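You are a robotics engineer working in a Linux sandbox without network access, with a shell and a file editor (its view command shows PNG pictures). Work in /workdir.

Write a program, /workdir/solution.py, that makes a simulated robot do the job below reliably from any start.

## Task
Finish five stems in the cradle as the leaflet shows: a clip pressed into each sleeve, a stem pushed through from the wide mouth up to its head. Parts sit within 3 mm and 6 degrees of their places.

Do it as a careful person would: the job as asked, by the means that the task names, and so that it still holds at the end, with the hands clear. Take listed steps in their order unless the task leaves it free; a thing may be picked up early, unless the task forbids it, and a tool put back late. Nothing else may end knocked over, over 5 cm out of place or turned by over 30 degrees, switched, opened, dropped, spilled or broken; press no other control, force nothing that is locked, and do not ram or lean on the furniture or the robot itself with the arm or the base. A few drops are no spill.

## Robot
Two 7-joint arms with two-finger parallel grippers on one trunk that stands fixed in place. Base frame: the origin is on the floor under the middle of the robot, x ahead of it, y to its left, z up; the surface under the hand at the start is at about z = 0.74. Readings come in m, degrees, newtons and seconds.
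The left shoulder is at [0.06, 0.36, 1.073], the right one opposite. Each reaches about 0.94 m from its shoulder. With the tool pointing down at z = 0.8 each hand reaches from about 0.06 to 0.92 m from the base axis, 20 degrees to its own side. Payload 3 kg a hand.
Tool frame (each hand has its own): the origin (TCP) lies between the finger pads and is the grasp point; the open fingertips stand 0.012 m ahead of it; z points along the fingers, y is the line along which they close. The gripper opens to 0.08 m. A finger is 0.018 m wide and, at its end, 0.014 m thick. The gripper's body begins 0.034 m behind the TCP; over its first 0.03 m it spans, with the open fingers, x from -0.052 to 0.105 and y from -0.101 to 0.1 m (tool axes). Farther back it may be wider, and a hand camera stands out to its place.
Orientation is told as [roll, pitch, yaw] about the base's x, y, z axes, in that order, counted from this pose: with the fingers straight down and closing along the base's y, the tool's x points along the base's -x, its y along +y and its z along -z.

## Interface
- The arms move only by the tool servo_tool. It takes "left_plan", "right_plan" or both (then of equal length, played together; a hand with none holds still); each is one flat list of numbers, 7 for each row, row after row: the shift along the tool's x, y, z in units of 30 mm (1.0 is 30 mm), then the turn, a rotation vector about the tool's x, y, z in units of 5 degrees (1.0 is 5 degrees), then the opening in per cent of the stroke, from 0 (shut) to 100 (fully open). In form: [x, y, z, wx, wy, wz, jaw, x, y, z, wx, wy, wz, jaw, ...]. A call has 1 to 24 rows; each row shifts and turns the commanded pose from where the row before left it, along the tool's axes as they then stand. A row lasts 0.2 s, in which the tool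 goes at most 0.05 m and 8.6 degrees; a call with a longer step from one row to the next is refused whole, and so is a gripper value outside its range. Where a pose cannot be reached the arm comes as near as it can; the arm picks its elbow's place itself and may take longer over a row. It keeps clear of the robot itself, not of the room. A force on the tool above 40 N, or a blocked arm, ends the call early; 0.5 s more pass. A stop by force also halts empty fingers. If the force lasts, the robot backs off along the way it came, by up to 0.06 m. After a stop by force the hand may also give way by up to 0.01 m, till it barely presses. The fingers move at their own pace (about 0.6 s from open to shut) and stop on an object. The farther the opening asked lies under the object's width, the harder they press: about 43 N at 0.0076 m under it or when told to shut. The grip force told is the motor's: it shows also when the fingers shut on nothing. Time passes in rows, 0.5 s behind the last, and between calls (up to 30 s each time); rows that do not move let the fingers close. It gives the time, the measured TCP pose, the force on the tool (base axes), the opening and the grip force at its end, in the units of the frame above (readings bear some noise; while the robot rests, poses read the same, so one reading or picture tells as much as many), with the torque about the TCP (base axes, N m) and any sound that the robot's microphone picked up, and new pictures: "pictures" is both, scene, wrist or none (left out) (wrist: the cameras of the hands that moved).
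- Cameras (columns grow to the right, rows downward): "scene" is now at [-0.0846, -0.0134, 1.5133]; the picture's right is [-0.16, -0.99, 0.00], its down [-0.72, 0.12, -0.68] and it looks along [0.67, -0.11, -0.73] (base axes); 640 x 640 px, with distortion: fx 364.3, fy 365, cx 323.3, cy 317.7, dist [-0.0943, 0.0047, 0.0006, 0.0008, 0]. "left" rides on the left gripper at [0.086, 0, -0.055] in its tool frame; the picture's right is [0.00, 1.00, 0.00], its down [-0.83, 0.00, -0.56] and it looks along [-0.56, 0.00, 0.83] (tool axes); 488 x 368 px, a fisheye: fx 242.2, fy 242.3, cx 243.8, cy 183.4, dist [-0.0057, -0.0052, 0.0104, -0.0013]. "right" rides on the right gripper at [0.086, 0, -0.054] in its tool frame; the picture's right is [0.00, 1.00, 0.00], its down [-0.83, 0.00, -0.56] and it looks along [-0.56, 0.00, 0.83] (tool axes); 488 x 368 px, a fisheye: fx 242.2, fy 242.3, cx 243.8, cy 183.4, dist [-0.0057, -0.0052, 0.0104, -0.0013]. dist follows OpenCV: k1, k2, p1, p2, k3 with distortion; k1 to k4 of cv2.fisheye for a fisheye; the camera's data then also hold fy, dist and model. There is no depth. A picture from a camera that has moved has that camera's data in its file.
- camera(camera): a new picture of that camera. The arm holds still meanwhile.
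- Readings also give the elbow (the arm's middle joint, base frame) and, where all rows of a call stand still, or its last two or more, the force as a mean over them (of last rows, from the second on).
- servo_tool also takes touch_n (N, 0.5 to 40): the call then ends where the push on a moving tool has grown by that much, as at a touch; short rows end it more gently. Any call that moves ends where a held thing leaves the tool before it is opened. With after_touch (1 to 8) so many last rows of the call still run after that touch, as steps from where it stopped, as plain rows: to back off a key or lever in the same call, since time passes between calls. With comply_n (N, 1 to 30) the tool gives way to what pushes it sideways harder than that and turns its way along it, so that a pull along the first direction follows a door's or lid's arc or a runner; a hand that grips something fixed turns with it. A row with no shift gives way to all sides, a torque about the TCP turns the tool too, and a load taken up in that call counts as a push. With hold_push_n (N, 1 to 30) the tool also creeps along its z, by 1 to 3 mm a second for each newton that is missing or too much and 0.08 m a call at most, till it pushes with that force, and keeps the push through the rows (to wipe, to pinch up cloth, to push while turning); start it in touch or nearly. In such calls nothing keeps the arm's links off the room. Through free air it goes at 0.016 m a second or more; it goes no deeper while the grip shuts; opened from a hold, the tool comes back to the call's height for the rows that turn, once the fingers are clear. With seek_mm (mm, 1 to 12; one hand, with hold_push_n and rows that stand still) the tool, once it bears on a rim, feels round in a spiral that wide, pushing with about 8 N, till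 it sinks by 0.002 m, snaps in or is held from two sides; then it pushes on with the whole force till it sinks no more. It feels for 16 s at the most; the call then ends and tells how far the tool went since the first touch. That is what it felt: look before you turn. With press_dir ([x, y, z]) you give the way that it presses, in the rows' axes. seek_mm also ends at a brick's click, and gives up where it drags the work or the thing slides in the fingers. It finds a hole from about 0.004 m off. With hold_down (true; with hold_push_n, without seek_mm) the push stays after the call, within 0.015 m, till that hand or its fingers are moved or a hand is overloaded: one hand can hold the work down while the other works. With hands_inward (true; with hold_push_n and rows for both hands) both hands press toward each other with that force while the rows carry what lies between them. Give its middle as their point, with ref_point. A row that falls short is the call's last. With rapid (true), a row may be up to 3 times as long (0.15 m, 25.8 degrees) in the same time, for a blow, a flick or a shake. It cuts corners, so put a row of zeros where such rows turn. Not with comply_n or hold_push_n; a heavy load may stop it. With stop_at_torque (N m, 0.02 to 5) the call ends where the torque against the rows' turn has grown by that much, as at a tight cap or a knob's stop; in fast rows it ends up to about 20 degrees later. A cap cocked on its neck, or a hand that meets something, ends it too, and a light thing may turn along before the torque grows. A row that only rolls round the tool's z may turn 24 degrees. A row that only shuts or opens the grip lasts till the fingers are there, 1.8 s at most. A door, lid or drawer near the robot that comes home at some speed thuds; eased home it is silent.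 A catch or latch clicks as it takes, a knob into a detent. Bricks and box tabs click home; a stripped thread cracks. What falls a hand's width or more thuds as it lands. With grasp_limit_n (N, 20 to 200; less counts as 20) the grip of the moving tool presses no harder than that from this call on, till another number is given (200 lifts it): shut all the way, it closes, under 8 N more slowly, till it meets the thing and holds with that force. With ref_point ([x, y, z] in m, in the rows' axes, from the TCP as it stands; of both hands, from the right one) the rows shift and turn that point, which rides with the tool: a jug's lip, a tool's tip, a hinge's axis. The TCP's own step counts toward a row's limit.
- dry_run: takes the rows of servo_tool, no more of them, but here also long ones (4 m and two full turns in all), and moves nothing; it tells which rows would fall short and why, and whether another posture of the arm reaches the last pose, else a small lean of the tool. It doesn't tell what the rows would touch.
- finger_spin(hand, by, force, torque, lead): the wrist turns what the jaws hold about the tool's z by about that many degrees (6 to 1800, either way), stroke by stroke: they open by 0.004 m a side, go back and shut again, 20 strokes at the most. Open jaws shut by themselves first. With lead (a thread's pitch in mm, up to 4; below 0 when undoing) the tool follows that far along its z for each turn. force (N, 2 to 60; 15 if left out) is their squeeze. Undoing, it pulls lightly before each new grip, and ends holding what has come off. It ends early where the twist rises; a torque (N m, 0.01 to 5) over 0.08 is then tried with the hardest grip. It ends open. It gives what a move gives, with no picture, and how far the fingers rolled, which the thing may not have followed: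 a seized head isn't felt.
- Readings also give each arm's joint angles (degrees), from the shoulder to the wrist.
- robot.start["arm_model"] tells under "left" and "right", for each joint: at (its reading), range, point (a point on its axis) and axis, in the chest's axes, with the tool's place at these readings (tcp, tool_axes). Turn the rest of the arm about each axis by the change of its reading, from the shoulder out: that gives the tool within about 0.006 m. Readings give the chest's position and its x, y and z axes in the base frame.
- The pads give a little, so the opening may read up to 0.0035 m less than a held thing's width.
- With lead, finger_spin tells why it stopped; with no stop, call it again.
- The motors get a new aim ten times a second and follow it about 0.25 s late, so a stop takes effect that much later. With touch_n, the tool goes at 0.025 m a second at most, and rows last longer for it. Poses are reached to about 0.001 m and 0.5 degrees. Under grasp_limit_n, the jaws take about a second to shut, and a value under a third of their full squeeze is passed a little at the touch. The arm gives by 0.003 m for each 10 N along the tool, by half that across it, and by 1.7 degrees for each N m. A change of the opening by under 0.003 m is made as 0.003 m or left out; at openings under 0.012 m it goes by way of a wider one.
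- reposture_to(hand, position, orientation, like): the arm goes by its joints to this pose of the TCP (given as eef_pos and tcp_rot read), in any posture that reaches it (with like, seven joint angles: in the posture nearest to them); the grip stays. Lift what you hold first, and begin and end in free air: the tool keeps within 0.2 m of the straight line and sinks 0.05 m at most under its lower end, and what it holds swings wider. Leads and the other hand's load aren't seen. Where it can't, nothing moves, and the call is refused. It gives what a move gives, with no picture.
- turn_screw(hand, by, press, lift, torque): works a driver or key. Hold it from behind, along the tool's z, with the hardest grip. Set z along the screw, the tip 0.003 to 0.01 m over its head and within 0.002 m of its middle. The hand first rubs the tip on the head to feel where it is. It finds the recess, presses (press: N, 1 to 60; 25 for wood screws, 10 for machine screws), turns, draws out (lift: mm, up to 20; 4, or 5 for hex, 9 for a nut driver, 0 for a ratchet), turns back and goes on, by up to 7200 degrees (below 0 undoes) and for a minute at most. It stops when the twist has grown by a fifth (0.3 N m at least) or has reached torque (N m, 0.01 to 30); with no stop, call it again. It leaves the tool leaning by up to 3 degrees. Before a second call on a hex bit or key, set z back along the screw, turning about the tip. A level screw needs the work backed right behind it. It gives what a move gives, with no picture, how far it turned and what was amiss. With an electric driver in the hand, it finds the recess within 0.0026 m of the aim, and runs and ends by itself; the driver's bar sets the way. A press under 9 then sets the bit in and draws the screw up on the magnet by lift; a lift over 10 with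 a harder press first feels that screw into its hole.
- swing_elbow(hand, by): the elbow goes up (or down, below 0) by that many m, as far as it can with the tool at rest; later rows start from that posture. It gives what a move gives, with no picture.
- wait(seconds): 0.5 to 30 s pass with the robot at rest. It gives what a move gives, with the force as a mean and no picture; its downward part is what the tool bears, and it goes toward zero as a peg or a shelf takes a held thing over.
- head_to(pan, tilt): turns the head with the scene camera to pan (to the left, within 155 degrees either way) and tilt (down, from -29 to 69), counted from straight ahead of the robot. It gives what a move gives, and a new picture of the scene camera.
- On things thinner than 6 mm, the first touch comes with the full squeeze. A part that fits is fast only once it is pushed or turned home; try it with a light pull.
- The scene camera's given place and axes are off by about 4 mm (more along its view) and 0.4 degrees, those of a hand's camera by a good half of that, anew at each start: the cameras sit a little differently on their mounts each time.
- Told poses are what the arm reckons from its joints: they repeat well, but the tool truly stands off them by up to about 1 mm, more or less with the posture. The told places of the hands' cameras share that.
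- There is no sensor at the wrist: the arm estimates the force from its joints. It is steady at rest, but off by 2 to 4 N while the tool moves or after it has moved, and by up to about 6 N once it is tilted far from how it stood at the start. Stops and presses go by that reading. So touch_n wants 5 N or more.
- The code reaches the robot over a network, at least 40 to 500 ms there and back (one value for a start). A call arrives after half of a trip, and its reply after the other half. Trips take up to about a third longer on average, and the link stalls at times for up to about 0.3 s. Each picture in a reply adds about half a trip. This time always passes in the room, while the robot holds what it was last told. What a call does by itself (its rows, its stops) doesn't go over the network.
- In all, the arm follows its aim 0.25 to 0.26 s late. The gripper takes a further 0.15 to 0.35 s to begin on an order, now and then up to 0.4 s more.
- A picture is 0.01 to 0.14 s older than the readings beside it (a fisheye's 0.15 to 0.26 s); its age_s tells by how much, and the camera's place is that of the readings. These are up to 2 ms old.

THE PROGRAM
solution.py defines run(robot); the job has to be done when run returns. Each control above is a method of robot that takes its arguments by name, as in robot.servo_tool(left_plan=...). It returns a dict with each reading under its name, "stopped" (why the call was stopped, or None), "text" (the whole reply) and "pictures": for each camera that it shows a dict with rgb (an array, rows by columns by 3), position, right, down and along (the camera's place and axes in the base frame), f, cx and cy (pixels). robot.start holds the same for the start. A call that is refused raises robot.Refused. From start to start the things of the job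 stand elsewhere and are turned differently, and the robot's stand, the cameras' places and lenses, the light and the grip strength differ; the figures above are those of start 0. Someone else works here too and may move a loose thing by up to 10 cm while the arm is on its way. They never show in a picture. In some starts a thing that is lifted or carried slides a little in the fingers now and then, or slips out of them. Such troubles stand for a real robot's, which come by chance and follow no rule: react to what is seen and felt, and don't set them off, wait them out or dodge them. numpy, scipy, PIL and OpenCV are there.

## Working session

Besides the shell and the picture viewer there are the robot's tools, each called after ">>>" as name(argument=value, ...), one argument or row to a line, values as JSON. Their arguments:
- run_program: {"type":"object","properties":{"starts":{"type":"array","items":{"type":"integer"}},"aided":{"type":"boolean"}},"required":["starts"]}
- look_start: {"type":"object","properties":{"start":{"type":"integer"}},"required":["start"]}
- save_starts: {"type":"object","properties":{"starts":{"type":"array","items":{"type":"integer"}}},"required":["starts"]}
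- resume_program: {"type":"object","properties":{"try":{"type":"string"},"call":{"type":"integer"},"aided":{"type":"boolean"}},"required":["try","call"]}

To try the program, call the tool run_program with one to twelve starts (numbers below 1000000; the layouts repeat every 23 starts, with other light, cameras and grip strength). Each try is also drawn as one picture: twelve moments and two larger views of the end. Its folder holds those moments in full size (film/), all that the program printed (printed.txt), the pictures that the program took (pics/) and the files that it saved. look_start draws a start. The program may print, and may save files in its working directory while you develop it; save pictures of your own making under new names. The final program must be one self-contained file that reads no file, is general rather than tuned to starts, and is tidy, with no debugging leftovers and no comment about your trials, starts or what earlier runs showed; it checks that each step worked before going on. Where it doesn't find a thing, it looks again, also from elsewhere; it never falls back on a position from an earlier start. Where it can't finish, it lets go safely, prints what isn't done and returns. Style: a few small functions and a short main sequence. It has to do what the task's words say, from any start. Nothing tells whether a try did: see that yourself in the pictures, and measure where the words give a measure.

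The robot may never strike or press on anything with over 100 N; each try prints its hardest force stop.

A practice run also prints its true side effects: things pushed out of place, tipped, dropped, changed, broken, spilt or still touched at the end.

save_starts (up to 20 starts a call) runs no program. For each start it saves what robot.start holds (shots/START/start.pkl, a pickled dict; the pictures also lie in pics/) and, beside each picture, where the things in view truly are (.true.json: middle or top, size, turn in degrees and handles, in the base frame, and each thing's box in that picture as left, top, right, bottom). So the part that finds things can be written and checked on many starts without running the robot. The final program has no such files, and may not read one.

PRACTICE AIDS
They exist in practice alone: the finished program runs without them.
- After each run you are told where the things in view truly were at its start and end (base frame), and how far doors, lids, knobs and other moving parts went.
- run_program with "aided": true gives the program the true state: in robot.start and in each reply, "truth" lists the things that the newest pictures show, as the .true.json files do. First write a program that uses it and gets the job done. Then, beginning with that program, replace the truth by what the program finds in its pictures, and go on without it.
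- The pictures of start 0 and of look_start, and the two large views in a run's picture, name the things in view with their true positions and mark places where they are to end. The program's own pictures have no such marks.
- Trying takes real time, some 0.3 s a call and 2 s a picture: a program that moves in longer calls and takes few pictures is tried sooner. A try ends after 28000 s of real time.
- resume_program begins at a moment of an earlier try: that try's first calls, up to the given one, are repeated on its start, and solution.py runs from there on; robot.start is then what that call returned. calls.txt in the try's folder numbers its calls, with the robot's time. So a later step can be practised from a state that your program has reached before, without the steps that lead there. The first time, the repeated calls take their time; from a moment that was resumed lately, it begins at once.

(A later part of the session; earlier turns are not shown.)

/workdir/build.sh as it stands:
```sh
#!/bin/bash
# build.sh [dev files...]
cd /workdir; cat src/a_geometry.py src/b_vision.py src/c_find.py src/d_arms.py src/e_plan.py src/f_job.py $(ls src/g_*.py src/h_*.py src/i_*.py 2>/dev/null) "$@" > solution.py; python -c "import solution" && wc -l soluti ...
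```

```bash
cd /workdir && cat src/h_stems.py src/i_main.py
```

```text
# ---------------------------------------------------------------- stems

MOUTH, ALONG = np.array([-34.0, 0, 0]), np.array([1.0, 0, 0])
HEAD, HINGE, READY = np.zeros(3), 203 * ALONG, 228
STEM_LEVELS = (REST_HEIGHT, TABLE + 4)
NUDGES = [(3, -2), (3, 1), (0, -2.5), (0, 1.5), (-1.5, -0.5), (4.5, -1), (1.5, -4), (1.5, 3), (-3, -2.5), (-3, 1.5), (1, -1)]


def look_at_stem(rig, hand, stem, along, sides):
    """A picture of a place on a stem, with the camera so far to one of its sides."""
    view = rig.look_at(stem.at([along, 0, 0]), grid((0, 45, 90), sides, (135, 160)) @ turn('z', stem.yaw).T, [hand])
    if not view:
        raise Mishap
    return view


def meet(view, point, origin, normal):
    """Where the camera's ray through the point meets a plane."""
    return view.place + (point - view.place) * ((origin - view.place) @ normal) / ((point - view.place) @ normal)


def triangulate(above, side, shaft, point):
    """Where a point of a stem is that one view shows: the other view's line of the shaft tells its height."""
    line = side.fit(shaft, [0, 15, 7], side.unlike_stem)
    if line.score < 0.3:
        raise Mishap
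    return meet(above, point, side.place, np.cross(line.p - side.place, heading(line.yaw)))


def plan_stem(rig, stem, sleeve, doubt):
    """The best grasp. Its goal is home, unless the arm's reach makes the hand let go short of that."""
    room = Room(rig.bench.heights(stem), doubt)
    stages = [(STEM_GRASPS, stem)] + [(STEM_HOLDS, stem_in(sleeve, short, -3)) for short in range(235, 110, -15)]
    home = room.cheapest([rig.right], stem, *stages, (STEM_HOLDS, stem_in(sleeve, 12)), (STEM_HOLDS, stem_in(sleeve, 0, 14)))
    goal = stem_in(sleeve, 0, -0.5 - home.end[1][2] / 14)
    moves = [replace(home, goal=goal, end=(home.end[0] + goal.p - home.goal.p, home.end[1]))]
    for short in (30, 45, 60, 75, 90, 105):
        move = room.cheapest([rig.right], stem, *stages, (STEM_HOLDS, stem_in(sleeve, short, -1.5)))
        moves.append(replace(move, cost=move.cost + 6 + (short / 70) ** 4))
    return min(moves, key=cost_of)


def in_lane(bench):
    """The loose stems that the cord of another would be dragged over on its way into the cradle."""
    return [stem for stem in bench.loose('stem') if bench.cradle.local(stem.at([HEAD, HINGE]))[:, 1].max() > -415]


def next_stem(bench, stems, doubt):
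    """While the lane has to be cleared, the outermost stem in it; else the innermost of all."""
    lane = [stem for stem in in_lane(bench) if stem in stems] * (len(in_lane(bench)) > 1)
    return max(lane or stems, key=lambda stem: stem.at(HINGE / 2)[1] * (-1 if lane else 1) + 60 * doubt * np.random.random())


def choose_stem(rig, doubt):
    """Looks afresh at the stem that is next, from above and from a side; gives it, and whether it lies level."""
    bench = rig.bench
    middle = next_stem(bench, bench.loose('stem'), doubt).at([70, 0, 0])
    above = rig.look_down(middle + np.random.uniform(-15, 15, 3) * doubt, [200, 230, 260], [rig.right])
    seen = bench.stems(above, 0.55 - 0.05 * doubt) if above else []
    bench.things = [thing for thing in bench.things if thing.kind != 'stem' or apart(thing.at([70, 0, 0]), middle) > 20]
    bench.note(seen)
    seen = [stem for stem in seen if stem in bench.things and apart(stem.at([70, 0, 0]), middle) < 125]
    if not seen:
        return None, False
    stem = next_stem(bench, seen, doubt)
    side = look_at_stem(rig, rig.right, stem, 30, (-115, 115))
    stem.p = triangulate(above, side, Thing('shaft', stem.at([88, 0, 0]), stem.yaw), stem.p)
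    seen = fit_stem(side, fit_stem(side, stem, [14, 0, 0]), [2, 2, 1])
    height = min(STEM_LEVELS, key=lambda height: abs(height - stem.p[2]))
    if seen.score < 0.35 or abs(height - stem.p[2]) > 2.8:
        stem.p[2] = max(stem.p[2] - 3 * doubt * np.random.random(), TABLE + 4)
        return stem, False
    stem.p = np.r_[stem.at([stem.local(seen.p)[0], 0, 0])[:2], height]
    return stem, True


def set_aside(rig, stem, doubt):
    """Lays a stem on the table beyond the lane, its cord trailed out behind it; True if that was done."""
    hand, heights = rig.right, rig.bench.heights(stem)
    places = [Thing('stem', rig.bench.cradle.at([-110, y, 4.8]), rig.bench.cradle.yaw) for y in range(-540, -399, 35)]
    ground = level(np.arange(-15, 230, 3), np.arange(-21, 22, 3), 0)
    place = min(places, key=lambda place: (heights[cell_of(place.at(ground))] > TABLE).sum())
    move = Room(heights, doubt).cheapest([hand], stem, (STEM_CARRIES, stem), (STEM_CARRIES, place))
    if move.cost == np.inf or not take(rig, move):
        return False
    p, angles = pose_on(place, move.grasp)
    angles[0] = hand.reach(p, angles)[1]
    way = [(np.r_[p[:2], hand.aim[2]] - behind * heading(place.yaw), angles) for behind in (120, 0)]
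    done = hand.follow(way, step=20, swing=4, rest=1) and hand.holds()
    if done:
        hand.lower(p)
        hand.grip(move.grasp.opening)
    hand.rise(25, step=10)
    rig.bench.note([place if done else replace(stem, p=stem.p + (hand.p - move.start[0]) * [1, 1, 0])])
    return done


def roll_stem(rig, stem):
    """Rolls a stem a quarter turn towards its freer side, under the shut fingers' tip."""
    level_tip = PRESSES[PRESSES.cost == 0]
    others = [stem.local(other.p)[1] for other in rig.bench.loose('stem') if other is not stem]
    travel = 11 if min(others, key=abs, default=1) < 0 else -11
    stages = [(level_tip, replace(stem, p=stem.at([85, aside, 2.5]))) for aside in (-travel / 4, travel * 3 / 4)]
    move = Room(rig.bench.heights(stem)).cheapest([rig.right], stem, *stages)
    if move.cost < np.inf:
        drag(rig, replace(move, goal=stem))


def take_flat(rig, move):
    """Takes a stem by its head. One that the jaws feel to stand on edge is put down again and rolled over."""
    if not take(rig, move):
        return False
    if abs(move.hand.gap - 10.3) < 1.3:
        return True
    move.hand.lower(move.start[0])
    move.hand.let_go()
    rig.bench.note([move.part])
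    roll_stem(rig, move.part)
    return False


def fetch_stem(rig, sleeve):
    """Clears the lane of all other stems, and gets one into the right hand with its head flat between the jaws."""
    bench, doubt = rig.bench, 0
    for _ in range(20):
        if not bench.loose('stem'):
            spots = bench.cradle.at(grid((-110, 40), (-470, -270, -70), [0])) + np.random.uniform(-30, 30, 3)
            rig.note_all(filter(None, [rig.look_down(spot, [220, 260]) for spot in spots]))
            continue
        stem, lies_level = choose_stem(rig, doubt)
        if stem:
            move, crowded = plan_stem(rig, stem, sleeve, doubt), set(in_lane(bench)) - {stem}
            if crowded or move.cost == np.inf or not lies_level:
                doubt *= not set_aside(rig, stem, doubt)
            elif take_flat(rig, move):
                return move
        doubt = min(doubt + 0.25, 2)
    raise Unfinished('no stem could be taken')


def swing_stem(hand, p, angles):
    """Swings the held stem round just above the table, its tip on a straight way, and trails its cord out on the way to p."""
    turned, height = np.r_[hand.reach(p, angles)[1], angles[1:]], max(p[2], hand.aim[2]) + 18
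    ends = [q + HINGE[0] * heading(a[0]) for q, a in ((hand.aim, hand.angles), (p - 60 * heading(angles[0]), turned))]
    way = [(np.r_[hinge[:2], height] - HINGE[0] * heading(between[0]), between)
           for hinge, between in zip(np.linspace(*ends, 8), np.linspace(hand.angles, turned, 8))]
    return hand.follow(way + [(np.r_[p[:2], height], turned)], step=22, swing=4.5, rest=1) and hand.holds() and hand.lower(p)


def sight_tip(rig, move, sleeve):
    """Looks at the stem that is held ready with the other hand's camera: its tip's hinge and end, as they stand to the sleeve."""
    ready = stem_in(sleeve, READY)
    above, side = [look_at_stem(rig, rig.left, ready, 200, sides) for sides in ((0, -20, 20), (-115, 115))]
    line = above.fit(Thing('shaft', ready.at([140, 0, 0]), ready.yaw), [0, 15, 5], above.unlike_stem)
    tip, landmark = fit_tip(above, line), above.fit(sleeve, [3, 3, 0])
    hinge, felt = triangulate(above, side, line, tip.p), move.carried(HINGE)
    if min(line.score, tip.score, landmark.score) < 0.3 or np.linalg.norm(hinge - ready.at(HINGE)) > 28:
        raise Mishap
    if abs(hinge[2] - felt[2]) < 3.5:
        hinge = meet(above, tip.p, (hinge + 2 * felt) / 3, UP)
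    end = meet(above, tip.at([22, 0, 0]), hinge, turn('ZX', [ready.yaw, move.end[1][2]])[:, 2])
    return hinge + sleeve.p - landmark.p, end + sleeve.p - landmark.p


def comb_tip(rig, move, sleeve, hinge):
    """Straightens the held stem's folded tip: in the nearest lane, it is drawn back between the other hand's pads."""
    hand, start, forward = move.hand, move.hand.aim, heading(sleeve.yaw)
    shift = rig.bench.stations[-1].seat.p - sleeve.p
    stem = Thing('stem', hinge + shift - HINGE[0] * forward, sleeve.yaw)
    p, angles = Room(rig.bench.heights()).cheapest([rig.left], stem, (COMBS, stem)).start
    rig.left.rise(25)
    if hand.go(start + shift, step=15, rest=1) and rig.travel(rig.left, p, angles, jaw=26) and rig.left.lower(p):
        rig.left.grip(9)
        hand.go(hand.aim - 50 * forward, step=4, touch_n=7)
    rig.left.grip(26)
    rig.left.rise(30, step=10)
    hand.follow([(start - 50 * forward, hand.angles), (start, hand.angles)], step=15, rest=1)


def steady(rig, sleeve):
    """Holds a sleeve down in its seat with the left hand's fingertip, clear of the right hand's lane."""
    hand, heights = rig.left, rig.bench.heights()
    paint(heights, sleeve.at(grid((-400, -100), (-130, 130), [400])))
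    move = Room(heights).cheapest([hand], sleeve, (PRESSES, replace(sleeve, p=sleeve.at([2, 0, 19]))))
    p, angles = move.start
    if move.cost == np.inf or not rig.travel(hand, p, angles, jaw=0):
        return rig.park(hand)
    if hand.lower(p - 7 * UP):
        hand.rise(-3.5, step=1.5)


def feed(hand, sleeve, to_hand, side):
    """Feeds the shaft's blunt end through the bore; where it catches, it is drawn back and tried a little to each side."""
    for aside, higher in NUDGES:
        hinge = sleeve.local(hand.p - to_hand)
        if hand.go(hand.aim + (40 - hinge[0]) * heading(sleeve.yaw), step=2.2, touch_n=7):
            return True
        depth = sleeve.local(hand.p - to_hand)[0]
        if depth < MOUTH[0] - 4:
            break
        back = [hand.aim - 4 * heading(sleeve.yaw), sleeve.at([depth - 4, side * aside, higher]) + to_hand]
        hand.follow([(p, hand.angles) for p in back], rest=1)
    return False


def enter(move, sleeve, hinge, end):
    """Lines the held stem up with the sleeve, leads its hinged tip into the mouth and on through the bore; False if it misses."""
    hand, in_tool = move.hand, (hinge - move.hand.p) @ move.hand.axes
    straighten = Rotation.align_vectors([heading(sleeve.yaw)], [hinge - move.carried(HEAD)])[0].as_matrix()
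    angles, bent = angles_of(straighten @ attitude(hand.angles), hand.angles[0]), unit(straighten @ (end - hinge)) @ turn('z', sleeve.yaw)
    side = np.sign(bent[1])
    way = sleeve.at(MOUTH - [30 * bent, 18 * bent, 16 * unit(bent + ALONG), (11, -2.5 * side, 0.5), (6, -1.5 * side, 0.7)])
    hand.go(way[0] - straighten @ hand.axes @ in_tool, angles, step=5)
    to_hand = -hand.axes @ in_tool
    hand.settle(way[0] + to_hand, 0.7)
    if not hand.follow([(p + to_hand + hand.aim - hand.p, angles) for p in way[1:]], step=2.5, rest=1, touch_n=7):
        return False
    hand.settle(way[-1] + to_hand, 0.7)
    return feed(hand, sleeve, to_hand, side)


def thread(rig, move, sleeve, start):
    """Gets the held stem's tip through the sleeve, which the other hand holds meanwhile."""
    for attempt in range(4):
        hinge, end = sight_tip(rig, move, sleeve)
        if attempt < 3 and unit(end - hinge) @ heading(sleeve.yaw) < 0.78:
            comb_tip(rig, move, sleeve, hinge)
            continue
        steady(rig, sleeve)
        through = enter(move, sleeve, hinge, end)
        again = not through and move.hand.go(start, step=8, rest=1) and move.hand.holds()
        rig.left.rise(20, step=10)
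        if through:
            return rig.park(rig.left)
        if not again:
            break
    raise Mishap


def push_on(move, sleeve):
    """Pushes a threaded stem to its goal. It rides a little low, lest it lift the sleeve off its seat."""
    hand, forward = move.hand, heading(sleeve.yaw)
    near = move.goal.p - 14 * forward + hand.p - move.carried(HEAD)
    if not hand.go(near + hand.aim - hand.p - 0.5 * UP, touch_n=7) and apart(hand.p, near) > 20:
        raise Mishap
    hand.settle(near, 0.6)
    hand.go(hand.aim + 17 * forward, step=2, touch_n=7)


def sight_head(rig, sleeve, short):
    """The stem that is in a sleeve, how far its head still is from the mouth, and whether it lies flat."""
    for heights in ([120, 150, 190], [190, 230]):
        if view := rig.look_down(stem_in(sleeve, short).at([15, 0, 0]), heights):
            seen, stem = view.fit(sleeve, [3, 3, 2]), stem_in(sleeve, short)
            for reach in ([20, 2, 0], [2, 2, 1]):
                stem = fit_stem(view, stem, reach, seen)
            if min(stem.score, seen.score) > 0.4 and apart(seen.p, sleeve.p) < 3.5:
                return stem, -stem_in(seen).local(stem.p)[0], roll_of(view, stem) == 0
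    raise Unfinished('a stem is not seen to lie in its sleeve')


def push_home(rig, sleeve, stem):
    """Pushes the stem on with a fingertip, till its head is felt to meet the sleeve."""
    behind = replace(stem, p=stem.at([-6, 0, 0]))
    move = Room(rig.bench.heights()).cheapest([rig.right, rig.left], stem, (PUSHES, behind), (PUSHES, stem_in(sleeve, 3)))
    hand, (p, angles) = move.hand, move.start
    if move.cost < np.inf and rig.travel(hand, p, angles, jaw=0) and hand.lower(p):
        hand.go(hand.aim + move.end[0] - p + 7 * heading(sleeve.yaw), touch_n=6)
        hand.go(hand.p - 3 * heading(sleeve.yaw))
        hand.rise(25, step=10)


def put_back(rig, move, start):
    """Draws a held stem out of the sleeve, and lays it where it was taken."""
    hand = move.hand
    rig.park(rig.left)
    if hand.holds():
        hand.go(np.r_[start[:2], hand.aim[2]], step=8)
        swing_stem(hand, *move.start)
    hand.let_go()
    rig.bench.note([move.part])


def release_stem(rig, move, sleeve):
    """Lets go of a threaded stem; gives it as it lies and how short it is. If it has rolled over, it is gripped again."""
    hand, p, angles, head = move.hand, move.hand.p, move.hand.angles, move.carried(HEAD)
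    hand.grip(17)
    hand.go(hand.aim - 25 * hand.axes[:, 2], step=8)
    stem, short, flat = sight_head(rig, sleeve, -stem_in(sleeve).local(head)[0])
    if not flat:
        p = p - stem.local(head)[0] * heading(sleeve.yaw)
        if rig.travel(hand, p, angles, jaw=19) and hand.lower(p):
            hand.grip(0)
        raise Mishap
    return stem, short


def insert_stem(rig, stations):
    """Pushes a stem through the sleeve of the first of these stations, till its head is seen to be home."""
    sleeve = stations[0].sleeve
    move = fetch_stem(rig, sleeve)
    start = move.end[0] + stem_in(sleeve, READY).p - move.goal.p
    try:
        if not swing_stem(move.hand, start, move.end[1]):
            raise Mishap
        thread(rig, move, sleeve, start)
        push_on(move, sleeve)
        stem, short = release_stem(rig, move, sleeve)
    except Mishap:
        put_back(rig, move, start)
        raise
    for _ in range(3):
        if short > 1.8:
            push_home(rig, sleeve, stem)
            stem, short, _ = sight_head(rig, sleeve, 0)
    if short > 2.5:
        raise Unfinished('a stem does not go home')
    stations[0].stem = True


# ---------------------------------------------------------------- the job

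STEPS = {'sleeve': seat_sleeve, 'clip': press_clip, 'stem': insert_stem}


def missing(bench):
    """For each kind of part that is not yet in everywhere, in the leaflet's order: the stations that lack it."""
    lacking = {kind: [station for station in bench.stations if not getattr(station, kind)] for kind in STEPS}
    return {kind: stations for kind, stations in lacking.items() if stations}


def assemble(rig):
    mishaps = 0
    while todo := missing(rig.bench):
        kind = next(iter(todo))
        try:
            STEPS[kind](rig, todo[kind])
            if kind == 'clip' and kind not in missing(rig.bench):
                check_sleeves(rig)
        except Mishap:
            mishaps += 1
            if mishaps > 15:
                raise Unfinished(f'the {kind} step keeps going wrong')
            recover(rig)


def run(robot):
    rig = Rig(robot)
    try:
        rig.survey()
        assemble(rig)
    except Unfinished as trouble:
        undone = ', '.join(f'{len(stations)} {kind}(s)' for kind, stations in missing(rig.bench).items())
        print(f'Not finished: {trouble}. Not in place: {undone or "all parts"}.')
    for hand in sorted(rig.hands, key=lambda hand: hand.p[2]):
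        if hand.holds():
            lay_down(rig, hand)
        rig.park(hand)
```

```bash
cd /workdir && cat src/z_dev.py; cat t30.py; cat tmp/f.sh; cat tv.py
```

```text
# ================================================================ DEV ONLY
import pickle, time, base64, zlib
np.set_printoptions(precision=1, suppress=True, linewidth=170)
DEV = dict(calls=0, truth=[], log=[], views=[], notes=[])
def note(*a):
    DEV['notes'].append(f"[{DEV['calls']}] " + ' '.join(map(str, a)))
def say(*a):
    note(*a); print(DEV['notes'][-1])
class Proxy:
    def __init__(self, robot):
        self.r = robot; self.start = robot.start; self.Refused = robot.Refused
    def __getattr__(self, name):
        f = getattr(self.r, name)
        def call(**k):
            reply = f(**k); DEV['calls'] += 1
            if name == 'camera':
                DEV['truth'] = reply.get('truth') or []
                DEV['views'].append(dict(call=DEV['calls'], hand=k['camera'], truth=DEV['truth'], tag=DEV.get('tag')))
            else:
                h = k.get('hand') or ('left' if 'left_plan' in k else 'right')
                heard = [l for l in reply['text'].split('\n') if 'heard' in l or 'reach' in l]
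                note(h[0], len(k.get(h + '_plan', [])) // 7, np.array(reply[h + '_eef_pos']) * 1000, np.array(reply[h + '_tcp_rot']), 'F', np.array(reply[h + '_contact_force']),
                     'gap %.1f' % (reply[h + '_finger_gap'] * 1000), 'J', np.array(reply[h + '_joint angles']).round().astype(int), {a: b for a, b in k.items() if 'plan' not in a} or '', reply['stopped'] or '', heard or '')
            return reply
        return call
TRUE_NAME = dict(slee='bare sleeve', clip='roller clip', stem='bare stem')
def true_of(part):
    ts = [t for t in DEV['truth'] if t['name'] == TRUE_NAME[part.kind[:4]]]
    if not ts: return None
    mid = part.at([101.5, 0, 0]) if part.kind == 'stem' else part.p
    t = min(ts, key=lambda t: apart(np.array(t['centre']) * 1000, mid))
    return Thing(part.kind, np.array(t['centre']) * 1000, t['yaw'], t)
def versus(part):
    t = true_of(part)
    if t is None: return f'{part.kind} {part.p} {part.yaw:.0f} s{part.score:.2f} no truth'
    return f'{part.kind} {part.p} {part.yaw:.0f} s{part.score:.2f} err {part.p - t.p} {wrap(part.yaw - t.yaw):.0f}'
_look = Hand.look
def _logged_look(self):
    v = _look(self); DEV['views'][-1].update(gap=self.gap, tcp=self.p, offset=np.zeros(3), camera_place=self.camera_place.copy(), camera_axes=self.camera_axes); return v
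Hand.look = _logged_look
def dump():
    open('notes.txt', 'w').write('\n'.join(DEV['notes'])); pickle.dump(DEV['views'], open('views.pkl', 'wb'))
def traced(name, describe, loud=False, tag=None):
    f = globals()[name]
    def g(*a, **k):
        if tag: DEV['tag'] = tag(*a)
        t0 = time.time()
        try: r = f(*a, **k)
        except Mishap: say('## MISHAP in', name); raise
        (say if loud else note)('##', name, describe(r, *a), f'{time.time() - t0:.0f}s')
        if tag: DEV['tag'] = None
        return r
    globals()[name] = g
traced('inspect', lambda r, rig, part, *a: versus(r[0]) + ' ' + r[1].name if r[0] else f'GONE {part.kind} {part.p} {part.score:.2f}', tag=lambda rig, part, *a: part.kind[:4])
traced('plan', lambda m, rig, part, goals, *a: f'{m.cost:.1f} {m.hand.name} {m.grasp.angles} o{m.grasp.opening:.0f} -> {"GOAL" if m.goal in goals else m.goal.kind} {m.goal.p} {m.goal.yaw:.0f}')
traced('take', lambda r, rig, m: f'{r} gap {m.hand.gap:.1f}')
traced('in_hand', lambda r, view, m: versus(r) + f' shift {m.goal.local(r.p - view.tcp + m.end[0])}')
traced('seat_sleeve', lambda r, rig, ss: str([s.seat.p[1].round(1) for s in ss[:1]]) +  ' '.join(f'{versus(s.sleeve)} true {true_of(s.sleeve) and true_of(s.sleeve).p}' for s in ss if s.sleeve))
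traced('press_clip', lambda r, rig, ss: ' '.join(f'snap {s.seat.p}' for s in ss if s.clip))
traced('insert_stem', lambda *a: 'done')
traced('recover', lambda *a: '')
traced('check_sleeves', lambda r, rig: str([s.sleeve and s.seat.local(s.sleeve.p)[:2].round(1).tolist() for s in rig.bench.stations]))
STEPS.update(sleeve=seat_sleeve, clip=press_clip, stem=insert_stem)
def tr(name, near):
    ts = [t for t in DEV['truth'] if t['name'] == name]
    if not ts: return 'none'
    t = min(ts, key=lambda t: np.linalg.norm(np.array(t.get('pivot', t['centre'])) * 1000 - near))
    return f"{np.array(t['pivot']) * 1000} bend {t['now']} ax {t['axis']}" if 'pivot' in t else f"{np.array(t['centre']) * 1000} y{t['yaw']} t{t['tilt']} z{t['foot_top_z']}"
def allstems():
    return ' | '.join(f"{(np.array(t['centre'])*1000).round().astype(int)} y{t['yaw']:.0f} t{t['tilt']}" for t in sorted([t for t in DEV['truth'] if t['name'] == 'bare stem'], key=lambda t: -t['centre'][1]))
traced('choose_stem', lambda r, rig, *a: f"n{len(rig.bench.loose('stem'))} " + (f"mid {r[0].at([101.5, 0, 0])} {r[0].yaw:.1f} s{r[0].score:.2f} level {r[1]}" if r[0] else 'NONE') + f" true {allstems()}", tag=lambda *a: 'stem')
traced('fetch_stem', lambda m, rig, sl: f"{m.cost:.1f} {m.end[1]} short {-stem_in(sl).local(m.goal.p)[0]:.0f}")
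traced('set_aside', lambda r, *a: f'{r}')
traced('roll_stem', lambda *a: '', loud=True)
traced('comb_tip', lambda *a: '', loud=True)
traced('put_back', lambda *a: '')
traced('swing_stem', lambda r, *a: f'{r}')
traced('thread', lambda r, rig, m, sl, *a: f'head {stem_in(sl).local(m.carried(HEAD))}')
traced('push_on', lambda r, m, sl, *a: f'head {stem_in(sl).local(m.carried(HEAD))}')
traced('steady', lambda r, rig, sl: f'{rig.left.p} {rig.left.angles}')
traced('feed', lambda r, hand, sl, to, *a: f'{r} {sl.local(hand.p - to)}')

traced('enter', lambda r, *a: f'{r}')
traced('sight_tip', lambda r, *a: f"{r[0]} {r[1]} felt {a[1].carried(HINGE)} head {a[1].carried(HEAD)} true {tr('white tip', r[0])} | {tr('bare stem', r[0] - [0, 101, 0])} | {tr('bare sleeve', a[2].p)} bend {wrap(bearing(r[1] - r[0]) - 90):.0f}", tag=lambda *a: 'held')
traced('sight_head', lambda r, rig, sl, *a: f"short {r[1]:.1f} flat {r[2]} mid {r[0].at([101.5, 0, 0])} {r[0].yaw:.1f} s{r[0].score:.2f} true {tr('bare stem', r[0].at([101.5, 0, 0]))} sleeve {tr('bare sleeve', sl.p)}", tag=lambda *a: 'head')
def checkpoint(rig):
    B = rig.bench; tup = lambda t: t and (t.kind, t.p, float(t.yaw), float(t.score))
    st = dict(hands=[{k: v for k, v in h.__dict__.items() if k != 'robot'} for h in rig.hands], cradle=tup(B.cradle),
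              things=list(map(tup, B.things)), stations=[(tup(s.seat), tup(s.sleeve), s.clip, s.stem) for s in B.stations], leaflet=B.leaflet, fixed=B.fixed, in_the_way=B.in_the_way, calls=DEV['calls'])
    open(f"cp_{DEV['calls']}.txt", 'w').write(base64.b64encode(zlib.compress(pickle.dumps(st), 9)).decode())
def restore(robot, text):
    st = pickle.loads(zlib.decompress(base64.b64decode(text))); rig = Rig.__new__(Rig); rig.hands = []
    for d in st['hands']:
        h = Hand.__new__(Hand); h.snaps = 0; h.swivel = 0; h.__dict__.update(d); h.camera_place = h.camera_place + h.__dict__.pop('camera_offset', 0); h.robot = robot; rig.hands.append(h)
    rig.left, rig.right = rig.hands; rig.bench = B = Bench(); B.cradle = Thing(*st['cradle']); DEV['calls'] = st['calls']
    B.things = [Thing(*t) for t in st['things']]
    if 'stations' in st: B.stations = [Station(Thing(*a), b and Thing(*b), c, d) for a, b, c, d in st['stations']]
    else:
        sl = sorted([Thing(*t) for t in st['seated'] if t[0] == 'sleeve'], key=lambda t: -t.p[0])
        B.stations = [Station(Thing('sleeve', B.cradle.at([x, 0, 35.5]), B.cradle.yaw + 90), replace(s, p=s.p + 0.5 * UP), True) for x, s in zip((90, 45, 0, -45, -90), sl)]
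    B.leaflet, B.fixed, B.in_the_way = st['leaflet'], st['fixed'], st['in_the_way']
    return rig

_missing = missing
def missing(bench):
    if 'rig' in DEV and not any(h.holds() for h in DEV['rig'].hands) and DEV.get('cp') != DEV['calls']: checkpoint(DEV['rig']); DEV['cp'] = DEV['calls']
    return _missing(bench)
_Rig_init = Rig.__init__
def _init(self, robot):
    if 'CP' in globals():
        self.__dict__.update(restore(robot, CP).__dict__); self.survey = lambda: None
        for k in self.hands: k.read(robot.start); k.sync()
    else: _Rig_init(self, robot)
    DEV['rig'] = self
Rig.__init__ = _init
_run = run
def run(robot):
    t0 = time.time()
    try: _run(Proxy(robot))
    finally:
        if DEV.get('final', True) and 'rig' in DEV:
            try:
                DEV['rig'].look_down(DEV['rig'].bench.cradle.at([0, 30, 0]), [220, 250]); DEV['rig'].park(DEV['rig'].left); DEV['rig'].park(DEV['rig'].right)
                for n in ('bare sleeve', 'roller clip', 'bare stem'):
                    note('## END', n, ' | '.join(f"{(np.array(t['centre'])*1000).round().astype(int)} y{t['yaw']:.0f} t{t['tilt']}" for t in sorted([t for t in DEV['truth'] if t['name'] == n], key=lambda t: -t['centre'][0])))
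            except Exception as e: note('## END failed', e)
        say('## real', int(time.time() - t0)); dump()
_press = Hand.press
def _logged_press(self):
    p0 = self.p; r = _press(self); note('## press', r, p0); return r
Hand.press = _logged_press
traced('drag', lambda r, rig, m: '')
import solution as S, pickle, types, numpy as np, glob
from solution import *
for run,cp in (('030_start14',467),('030_start0',408),('030_start6',435)):
    s=int(run.split('start')[1])
    robot=types.SimpleNamespace(start=pickle.load(open(f'shots/{s}/start.pkl','rb')))
    rig=restore(robot,open(f'runs/{run}/cp_{cp}.txt').read())
    for st in rig.bench.stations:
        sleeve=st.sleeve
        heights=rig.bench.heights()
        paint(heights, sleeve.at(grid((-400, -100), (-130, 130), [400])))
        move = Room(heights).cheapest([rig.left], sleeve, (PRESSES, replace(sleeve, p=sleeve.at([2, 0, 19]))))
        print(run,sleeve.p,round(move.cost,1),move.start)
        st.stem=True
for off in (0,50,100,150):
    B=rig.bench; 
    for x in (860,815,770,725,680):
        sl=Thing('sleeve',np.array([x,-67+off,775.5]),90)
        out=[]
        for z in (755,744):
            stem=Thing('stem',np.array([660,-67+off-435,z]),0.0)
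            fake=types.SimpleNamespace(right=rig.right,bench=types.SimpleNamespace(heights=lambda s: np.full_like(B.fixed,740)))
            m=plan_stem(fake,stem,sl,0); out.append((round(m.cost,1),m.end[1],round(-stem_in(sl).local(m.goal.p)[0])))
        print(off,x,out)
f () 
{ 
    awk -v a=$2 -v b=$3 '{n=substr($1,2)+0; if(n>=a&&n<=b)print}' runs/$1/notes.txt | sed 's/J \[[^]]*\]//' | cut -c1-200
}
from dev import *
import time,types
exec(''.join(open(f).read() for f in ['src/a_geometry.py','src/b_vision.py']+(['src/c_find.py'] if os.path.exists('src/c_find.py') else [])))
np.set_printoptions(precision=1,suppress=True,linewidth=170)
OFFS=pickle.load(open('tmp/offs.pkl','rb'))
_st={}
def fakehand(s,name,gap,off=None):
    if s not in _st: _st[s]=pickle.load(open(f'shots/{s}/start.pkl','rb'))
    st=_st[s]; p=np.array(st[name+'_eef_pos'])*1000; R=turn('xyz',st[name+'_tcp_rot'])@FINGERS_DOWN
    cp,ca=camera_pose(st['pictures'][name])
    return types.SimpleNamespace(camera_place=R.T@(cp-p),camera_axes=ca@R,gap=gap,camera_offset=OFFS[s,name] if off is None else off)
def _view(pic,h,tcp=None):
    place,axes=camera_pose(pic)
    if tcp is None: tcp=place-axes.T@h.camera_axes@h.camera_place
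    h.camera_place=h.camera_place+h.camera_offset
    return View(pic,h,tcp)
def mk(s,l,off=None): return _view(l['pic'],fakehand(s,l['hand'],l['gap'],off))
def truth(l,name): return [Thing(name,np.array(t['centre'])*1000,t['yaw']) for t in l['truth'] if t['name']==name]
def rv(l): return _view(loadpic(l['file']),types.SimpleNamespace(camera_place=l['camera_place'],camera_axes=l['camera_axes'],gap=l['gap'],camera_offset=l['offset']),l.get('tcp'))
def patch(v,t,z,half=11,res=0.1,gamma=0.55):
    u=np.arange(-half,half,res); pl=t.at(level(-u,-u,0)); pl[...,2]=z
    im=cv2.remap(v.picture['rgb'],v.project(pl).astype(np.float32),None,cv2.INTER_CUBIC)[...,::-1]
    return (255*(im/255.)**gamma).astype(np.uint8).copy()
def sheet(ims,cols,out='tmp/m.png'):
    ims=list(ims)
    while len(ims)%cols: ims.append(ims[0]*0)
    cv2.imwrite(out,np.vstack([np.hstack(ims[i:i+cols]) for i in range(0,len(ims),cols)]))
def label(im,txt): cv2.putText(im,txt,(2,12),0,0.42,(0,255,255),1); return im
```

```bash
cd /workdir && ./build.sh src/z_dev.py && time python t30.py 2>&1 | cut -c1-170
```

```text
1671 solution.py
030_start14 [859.4 -16.8 775.5] 2.9 (array([855.9, -13.9, 808.9]), array([165.2,  50. ,   0. ]))
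030_start14 [815.3 -18.  775.5] 1.4 (array([818.9, -18. , 808.8]), array([150.4,  20. ,   0. ]))
030_start14 [769.8 -18.4 775.5] 0.8 (array([769.8, -21.7, 808.3]), array([-89.8, -15. ,   0. ]))
030_start14 [725.5 -18.4 775.5] 0.0 (array([725.5, -16.4, 806.5]), array([-89.8,   0. ,   0. ]))
030_start14 [679.2 -18.4 775.5] 0.0 (array([679.2, -16.4, 806.5]), array([-89.8,   0. ,   0. ]))
030_start0 [861.6 -65.6 775.5] 5.5 (array([860.7, -53. , 808.9]), array([165.4,  50. ,   0. ]))
030_start0 [813.8 -63.  775.5] 1.5 (array([815.1, -61.7, 809.2]), array([151.7,  30. ,   0. ]))
030_start0 [769.6 -64.7 775.5] 0.8 (array([772.3, -67.3, 808.3]), array([-59.3, -15. ,   0. ]))
030_start0 [724.5 -64.7 775.5] 0.0 (array([724.4, -62.7, 806.5]), array([-89.6,   0. ,   0. ]))
030_start0 [681.  -65.6 775.5] 0.0 (array([681. , -63.6, 806.5]), array([-89.2,   0. ,   0. ]))
030_start6 [860.6  35.3 775.5] 2.5 (array([864.7,  46.6, 809.2]), array([165.1,  30. ,   0. ]))
030_start6 [814.9  35.1 775.5] 0.8 (array([817.6,  32.5, 808.3]), array([-60.3, -15. ,   0. ]))
030_start6 [770.5  34.9 775.5] 0.0 (array([770.5,  36.9, 806.5]), array([-90.3,   0. ,   0. ]))
030_start6 [724.2  37.1 775.5] 0.0 (array([724.2,  39.1, 806.5]), array([-88.8,   0. ,   0. ]))
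030_start6 [681.1  35.3 775.5] 0.0 (array([681.2,  37.3, 806.5]), array([-91.1,   0. ,   0. ]))
0 860 [(np.float64(1.6), array([ 90., -20., -10.]), 0), (np.float64(2.9), array([ 90.,  -7., -12.]), 0)]
0 815 [(np.float64(0.3), array([ 90., -20.,   0.]), 0), (np.float64(1.3), array([90., -7.,  0.]), 0)]
0 770 [(np.float64(0.3), array([ 90., -20.,   0.]), 0), (np.float64(1.3), array([90., -7.,  0.]), 0)]
0 725 [(np.float64(0.3), array([ 90., -20.,   0.]), 0), (np.float64(1.3), array([90., -7.,  0.]), 0)]
0 680 [(np.float64(0.3), array([ 90., -20.,   0.]), 0), (np.float64(1.3), array([90., -7.,  0.]), 0)]
50 860 [(np.float64(2.3), array([ 90., -20., -16.]), 0), (np.float64(3.6), array([ 90.,  -7., -18.]), 0)]
50 815 [(np.float64(0.3), array([ 90., -20.,   0.]), 0), (np.float64(1.8), array([90., -7., -4.]), 0)]
50 770 [(np.float64(0.3), array([ 90., -20.,   0.]), 0), (np.float64(1.3), array([90., -7.,  0.]), 0)]
50 725 [(np.float64(0.3), array([ 90., -20.,   0.]), 0), (np.float64(1.3), array([90., -7.,  0.]), 0)]
50 680 [(np.float64(0.3), array([ 90., -20.,   0.]), 0), (np.float64(1.3), array([90., -7.,  0.]), 0)]
100 860 [(np.float64(5.6), array([ 90., -26., -18.]), 0), (np.float64(10.1), array([ 90.,  -7., -18.]), 60)]
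100 815 [(np.float64(1.1), array([ 90., -20.,  -6.]), 0), (np.float64(2.6), array([ 90.,  -7., -10.]), 0)]
100 770 [(np.float64(0.3), array([ 90., -20.,   0.]), 0), (np.float64(1.3), array([90., -7.,  0.]), 0)]
100 725 [(np.float64(0.3), array([ 90., -20.,   0.]), 0), (np.float64(1.3), array([90., -7.,  0.]), 0)]
100 680 [(np.float64(0.3), array([ 90., -20.,   0.]), 0), (np.float64(1.3), array([90., -7.,  0.]), 0)]
150 860 [(np.float64(10.5), array([ 90., -26., -18.]), 75), (np.float64(13.5), array([ 90.,  -7., -18.]), 90)]
150 815 [(np.float64(2.0), array([ 90., -20., -12.]), 0), (np.float64(3.6), array([ 90.,  -7., -18.]), 0)]
150 770 [(np.float64(0.3), array([ 90., -20.,   0.]), 0), (np.float64(1.8), array([90., -7., -4.]), 0)]
150 725 [(np.float64(0.3), array([ 90., -20.,   0.]), 0), (np.float64(1.3), array([90., -7.,  0.]), 0)]
150 680 [(np.float64(0.3), array([ 90., -20.,   0.]), 0), (np.float64(1.3), array([90., -7.,  0.]), 0)]
real	0m6.342s
user	0m6.291s
sys	0m0.257s
```

>>> run_program(
  starts=[10,2],
  aided=true,
)

```text
start 10: the program ran to its end; ended at 1441 s after 853 calls; force stops 0; side effects: none; picture: runs/042_start10/film.png
truly, at the start (base frame, m): bare sleeve middle [0.617, 0.18, 0.748], turned -17.0 degrees; bare stem middle [0.785, -0.255, 0.755], turned 5.0 degrees; bare sleeve middle [0.692, 0.188, 0.748], turned -97.0 degrees; bare stem middle [0.787, -0.291, 0.755], turned 3.0 degrees; bare sleeve middle [0.775, 0.286, 0.748], turned 81.0 degrees; bare stem middle [0.788, -0.327, 0.755], turned 2.0 degrees; bare sleeve middle [0.631, 0.285, 0.748], turned -14.0 degrees; bare stem middle [0.789, -0.363, 0.755], turned 1.0 degrees; bare sleeve middle [0.867, 0.193, 0.748], turned 121.0 degrees; bare stem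 middle [0.791, -0.398, 0.755], turned -1.0 degrees; roller clip middle [0.595, -0.14, 0.742], turned -33.0 degrees; tied white cord middle [0.623, -0.278, 0.745]; tied white cord middle [0.623, -0.31, 0.745]; tied white cord middle [0.623, -0.345, 0.745]; tied white cord middle [0.624, -0.38, 0.744]; tied white cord middle [0.624, -0.412, 0.744]
truly, at the end (base frame, m): bare sleeve middle [0.725, -0.066, 0.776], turned 89.0 degrees; bare stem middle [0.86, -0.015, 0.774], turned 90.0 degrees; bare sleeve middle [0.68, -0.066, 0.776], turned 90.0 degrees; bare stem middle [0.816, -0.015, 0.774], turned 90.0 degrees; bare sleeve middle [0.86, -0.066, 0.776], turned 90.0 degrees; bare stem middle [0.725, -0.015, 0.774], turned 90.0 degrees; bare sleeve middle [0.77, -0.066, 0.776], turned 91.0 degrees; bare stem middle [0.769, -0.015, 0.774], turned 91.0 degrees; bare sleeve middle [0.815, -0.066, 0.776], turned 90.0 degrees; bare stem middle [0.68, -0.015, 0.774], turned 90.0 degrees; roller clip middle [0.68, -0.064, 0.784], turned 89.0 degrees; roller clip middle [0.86, -0.064, 0.784], turned 91.0 degrees; roller clip middle [0.77, -0.064, 0.784], turned 91.0 degrees; roller clip middle [0.725, -0.064, 0.784], turned 88.0 degrees; roller clip middle [0.815, -0.064, 0.784], turned 89.0 degrees; flat brown box right back ear middle [0.604, 0.6, 0.741], turned to 0.0 degrees (shut 90.0, open 0.0)
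truly, parts that move: flat brown box right back ear turns from 90 (shut) to 0 (open) degrees: 0 at the start, 0 to 0 on the way, 0 at the end; flat brown box right lid wing turns from 90 (shut) to 0 (open) degrees: 0 at the start, 0 to 0 on the way, 0 at the end; white tip turns from 0 (shut) to 90 (open) degrees: 3 at the start, -18 to 12.5 on the way, 4 at the end; white tip turns from 0 (shut) to 90 (open) degrees: 3 at the start, 3 to 3 on the way, 3 at the end; white tip turns from 0 (shut) to 90 (open) degrees: 8 at the start, 8 to 8 on the way, 8 at the end; white tip turns from 0 (shut) to 90 (open) degrees: -7 at the start, -7 to -7 on the way, -7 at the end; white tip turns from 0 (shut) to 90 (open) degrees: 4 at the start, 4 to 4 on the way, 4 at the end; flat brown box lid flap turns from 90 (shut) to 0 (open) degrees: 0 at the start, 0 to 0 on the way, 0 at the end
[332] ## MISHAP in press_clip
[412] ## MISHAP in press_clip
[853] ## real 1367

start 2: the program ran to its end; ended at 1723 s after 1032 calls; force stops 0; side effects: none; picture: runs/042_start2/film.png
truly, at the start (base frame, m): bare sleeve middle [0.585, 0.289, 0.748], turned -20.0 degrees; bare stem middle [0.701, -0.081, 0.755], turned 19.0 degrees; bare sleeve middle [0.913, 0.423, 0.748], turned 54.0 degrees; bare stem middle [0.711, -0.115, 0.755], turned 17.0 degrees; bare sleeve middle [0.636, 0.45, 0.748], turned -141.0 degrees; bare stem middle [0.721, -0.149, 0.755], turned 16.0 degrees; bare sleeve middle [0.716, 0.28, 0.748], turned 165.0 degrees; bare stem middle [0.731, -0.184, 0.755], turned 15.0 degrees; bare sleeve middle [0.683, 0.376, 0.748], turned -169.0 degrees; bare stem middle [0.741, -0.218, 0.755], turned 13.0 degrees; roller clip middle [0.566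, -0.016, 0.742], turned -7.0 degrees; roller clip middle [0.577, 0.017, 0.742], turned 49.0 degrees; tied white cord middle [0.557, -0.172, 0.744]; tied white cord middle [0.565, -0.206, 0.745]; tied white cord middle [0.549, -0.141, 0.744]; tied white cord middle [0.574, -0.24, 0.744]
truly, at the end (base frame, m): bare sleeve middle [0.86, 0.084, 0.776], turned 90.0 degrees; bare stem middle [0.861, 0.135, 0.774], turned 90.0 degrees; bare sleeve middle [0.68, 0.084, 0.776], turned 90.0 degrees; bare stem middle [0.771, 0.135, 0.774], turned 89.0 degrees; bare sleeve middle [0.725, 0.084, 0.776], turned 91.0 degrees; bare stem middle [0.814, 0.134, 0.775], turned 91.0 degrees; bare sleeve middle [0.814, 0.084, 0.777], turned 91.0 degrees; bare stem middle [0.724, 0.135, 0.774], turned 91.0 degrees; bare sleeve middle [0.77, 0.084, 0.776], turned 90.0 degrees; bare stem middle [0.679, 0.135, 0.774], turned 90.0 degrees; roller clip middle [0.808, 0.086, 0.783], turned 90.0 degrees; roller clip middle [0.86, 0.086, 0.784], turned 90.0 degrees; roller clip middle [0.725, 0.086, 0.784], turned 92.0 degrees; roller clip middle [0.77, 0.086, 0.784], turned 91.0 degrees; roller clip middle [0.68, 0.086, 0.784], turned 88.0 degrees; flat brown box right lid wing middle [0.614, 0.651, 0.741], turned to 0.0 degrees (shut 90.0, open 0.0)
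truly, parts that move: white tip turns from 0 (shut) to 90 (open) degrees: -5 at the start, -21.6 to 10.1 on the way, 0.3 at the end; white tip turns from 0 (shut) to 90 (open) degrees: -5 at the start, -5 to -5 on the way, -5 at the end; white tip turns from 0 (shut) to 90 (open) degrees: 8 at the start, 8 to 8 on the way, 8 at the end; white tip turns from 0 (shut) to 90 (open) degrees: -7 at the start, -7 to -7 on the way, -7 at the end; white tip turns from 0 (shut) to 90 (open) degrees: 3 at the start, 3 to 3 on the way, 3 at the end; white tip turns from 0 (shut) to 90 (open) degrees: 4 at the start, 4 to 4 on the way, 4 at the end; flat brown box right lid wing turns from 90 (shut) to 0 (open) degrees: 0 at the start, 0 to 0 on the way, 0 at the end; flat brown box lid flap turns from 90 (shut) to 0 (open) degrees: 0 at the start, 0 to 0 on the way, 0 at the end
[241] ## MISHAP in press_clip
[321] ## MISHAP in press_clip
[474] ## MISHAP in press_clip
[582] ## MISHAP in press_clip
[1032] ## real 1624
```

```bash
cd /workdir && grep "##" runs/042_start2/notes.txt | cut -c1-190 | awk '{n=substr($1,2)+0; if(n>=140&&n<=700)print}' | grep -v "## plan" | cut -c1-170
```

```text
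[143] ## take True gap 67.9 9s
[146] ## in_hand sleeve [679.6  82.4 805.8] 90 s0.70 err [ 0.6 -0.6 -0.2] 0 shift [ 0.  -0.4  0. ] 0s
[152] ## seat_sleeve [np.float64(83.2)]sleeve [680.   82.6 775.5] 90 s0.73 err [ 0.  -0.4 -0.5] -0 true [680.  83. 776.] 58s
[156] ## inspect clip [627.    9.6 742.5] 97 s0.71 err [-0.   0.6  0.5] 1 left 6s
[162] ## take True gap 10.5 7s
[165] ## in_hand clip [857.3  84.7 803.6] 91 s0.92 err [0.3 0.7 0.6] -0 shift [ 0.  -0.7 -0. ] 0s
[175] ## press True [861.1  85.6 800.2]
[177] ## press_clip snap [860.1  83.3 775.5] 31s
[181] ## inspect clip [715.9  10.7 742.5] 127 s0.61 err [ 0.9 -0.3  0.5] 2 left 7s
[187] ## take True gap 10.5 7s
[190] ## in_hand clip [810.9  84.5 803.2] 90 s0.82 err [0.9 0.5 0.2] 0 shift [-0.   0.4 -0. ] 0s
[199] ## press False [817.   84.9 800.1]
[208] ## press False [817.7  84.8 799.9]
[220] ## press False [815.8  84.8 799.9]
[230] ## press False [816.9  86.  800.1]
[240] ## press False [816.9  84.3 800.6]
[241] ## MISHAP in press_clip
[254] ## check_sleeves [[0.5, 0.4], [0.0, 0.4], [0.0, 0.4], [0.1, 0.1], [-0.6, 0.1]] 5s
[254] ## recover  20s
[258] ## inspect clip [628.5   2.8 742.5] 92 s0.57 err [ 0.5 -0.2  0.5] 2 left 6s
[264] ## take True gap 10.5 8s
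[267] ## in_hand clip [811.8  85.1 801.9] 90 s0.83 err [ 0.8  0.1 -0.1] -1 shift [ 0.  -0.1  0. ] 0s
[277] ## press False [817.5  84.8 799.5]
[288] ## press False [818.1  84.8 799.3]
[298] ## press False [815.9  85.  799.5]
[307] ## press False [816.9  86.3 799.3]
[320] ## press False [816.5  84.4 800. ]
[321] ## MISHAP in press_clip
[334] ## check_sleeves [[0.5, 0.4], [0.0, 0.4], [0.0, 0.4], [0.1, 0.1], [-0.6, 0.1]] 5s
[334] ## recover  19s
[338] ## inspect clip [627.6   2.9 742.5] 93 s0.60 err [ 0.6 -0.1  0.5] 3 left 5s
[344] ## take True gap 10.5 7s
[347] ## in_hand clip [810.8  86.1 801.3] 90 s0.77 err [0.8 0.1 0.3] 2 shift [ 0.  -0.4  0. ] 0s
[354] ## press True [816.2  85.5 800.7]
[356] ## press_clip snap [815.1  83.3 775.5] 25s
[360] ## inspect clip [834.  159.9 750.5] -143 s0.60 err [ 0.  -0.1  0.5] 2 left 5s
[366] ## take True gap 10.5 7s
[377] ## inspect clip [630.  -16.4 742.5] -93 s0.69 err [ 0.  -0.4  0.5] -1 left 5s
[384] ## take True gap 10.5 8s
[388] ## in_hand clip [726.7  85.9 802.4] 90 s0.81 err [-0.3 -0.1  0.4] -1 shift [0.  0.9 0. ] 0s
[398] ## press True [724.   84.  799.6]
[400] ## press_clip snap [725.1  83.2 775.5] 54s
[404] ## inspect clip [565.5 -17.1 742.5] -8 s0.74 err [-0.5 -1.1  0.5] -1 left 6s
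[409] ## inspect clip [566.6 -16.6 742.5] -4 s0.50 err [ 0.6 -0.6  0.5] 3 right 9s
[414] ## take True gap 10.5 7s
[417] ## in_hand clip [766.7  85.5 804.1] 90 s0.78 err [ 0.7 -0.5  0.1] 2 shift [-0.  -0.3  0. ] 0s
[428] ## press False [771.7  84.4 799.2]
[440] ## press False [772.5  84.7 799. ]
[450] ## press False [770.7  85.  799.3]
[462] ## press False [771.5  86.  799.1]
[473] ## press False [771.6  84.1 799.4]
[474] ## MISHAP in press_clip
[487] ## check_sleeves [[0.5, 0.4], [0.0, 0.4], [0.0, 0.4], [0.1, 0.1], [-0.6, 0.1]] 4s
[487] ## recover  16s
[491] ## inspect clip [629.2   3.4 742.5] 92 s0.58 err [1.2 0.4 0.5] 2 right 6s
[497] ## inspect clip [628.8   3.2 742.5] 88 s0.61 err [0.8 0.2 0.5] -2 left 12s
[503] ## take True gap 10.5 7s
[506] ## in_hand clip [765.6  84.9 804.3] 90 s0.73 err [ 0.6 -0.1  0.3] -1 shift [ 0.  -0.3  0. ] 0s
[516] ## press True [771.2  85.  799.9]
[518] ## press_clip snap [770.1  83.3 775.5] 44s
[522] ## inspect clip [578.   17.  742.5] 48 s0.64 err [1.  0.  0.5] -1 left 7s
[528] ## take True gap 10.5 8s
[531] ## in_hand clip [681.7  83.9 802.6] 90 s0.76 err [-0.3 -0.1 -0.4] -0 shift [-0.   0.9  0. ] 0s
[540] ## press False [679.3  84.1 799.2]
[549] ## press False [679.6  84.  799.5]
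[559] ## press False [677.7  84.  799.4]
[569] ## press False [679.1  85.  799.3]
[581] ## press False [678.9  83.7 799.3]
[582] ## MISHAP in press_clip
[595] ## check_sleeves [[0.5, 0.4], [0.0, 0.4], [0.0, 0.4], [0.1, 0.1], [-0.6, 0.1]] 5s
[595] ## recover  19s
[601] ## inspect clip [572.5 -16.9 742.5] 87 s0.50 err [0.5 0.1 0.5] -3 right 11s
[606] ## inspect clip [571.5 -17.3 742.5] 92 s0.70 err [-0.5 -0.3  0.5] 2 left 10s
[611] ## take True gap 10.5 6s
[614] ## in_hand clip [683.4  84.9 802.2] 90 s0.82 err [ 0.4 -0.1  0.2] 2 shift [-0.  -0.4 -0. ] 0s
[619] ## press True [678.   84.9 800.6]
[621] ## press_clip snap [680.1  83.2 775.5] 39s
[624] ## check_sleeves [[0.5, 0.4], [0.0, 0.4], [0.0, 0.4], [0.1, 0.1], [-0.6, 0.1]] 5s
[632] ## choose_stem n5 mid [ 742.1 -217.8  755. ] 13.2 s0.71 level True true [701 -81 755] y19 t0 | [ 711 -115  755] y17 t0 | [ 721 -149  755] y16 t0 | [ 731 -184  755] 
[637] ## take True gap 5.0 7s
[642] ## set_aside True 16s
[649] ## choose_stem n5 mid [ 731.6 -183.9  755. ] 15.2 s0.74 level True true [701 -81 755] y19 t0 | [ 711 -115  755] y17 t0 | [ 721 -149  755] y16 t0 | [ 731 -184  755] 
[655] ## take True gap 10.9 7s
[662] ## set_aside True 19s
[669] ## choose_stem n5 mid [ 731.3 -146.7  755. ] 16.2 s0.72 level True true [701 -81 755] y19 t0 | [ 711 -115  755] y17 t0 | [ 721 -149  755] y16 t0 | [ 761 -422  744] 
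[675] ## take True gap 10.9 7s
[681] ## set_aside True 17s
[688] ## choose_stem n5 mid [ 711.1 -115.3  755. ] 17.3 s0.73 level True true [701 -81 755] y19 t0 | [ 711 -115  755] y17 t0 | [ 752 -386  744] y0 t0 | [ 757 -423  744] y
[695] ## take True gap 5.0 8s
[700] ## set_aside True 19s
```

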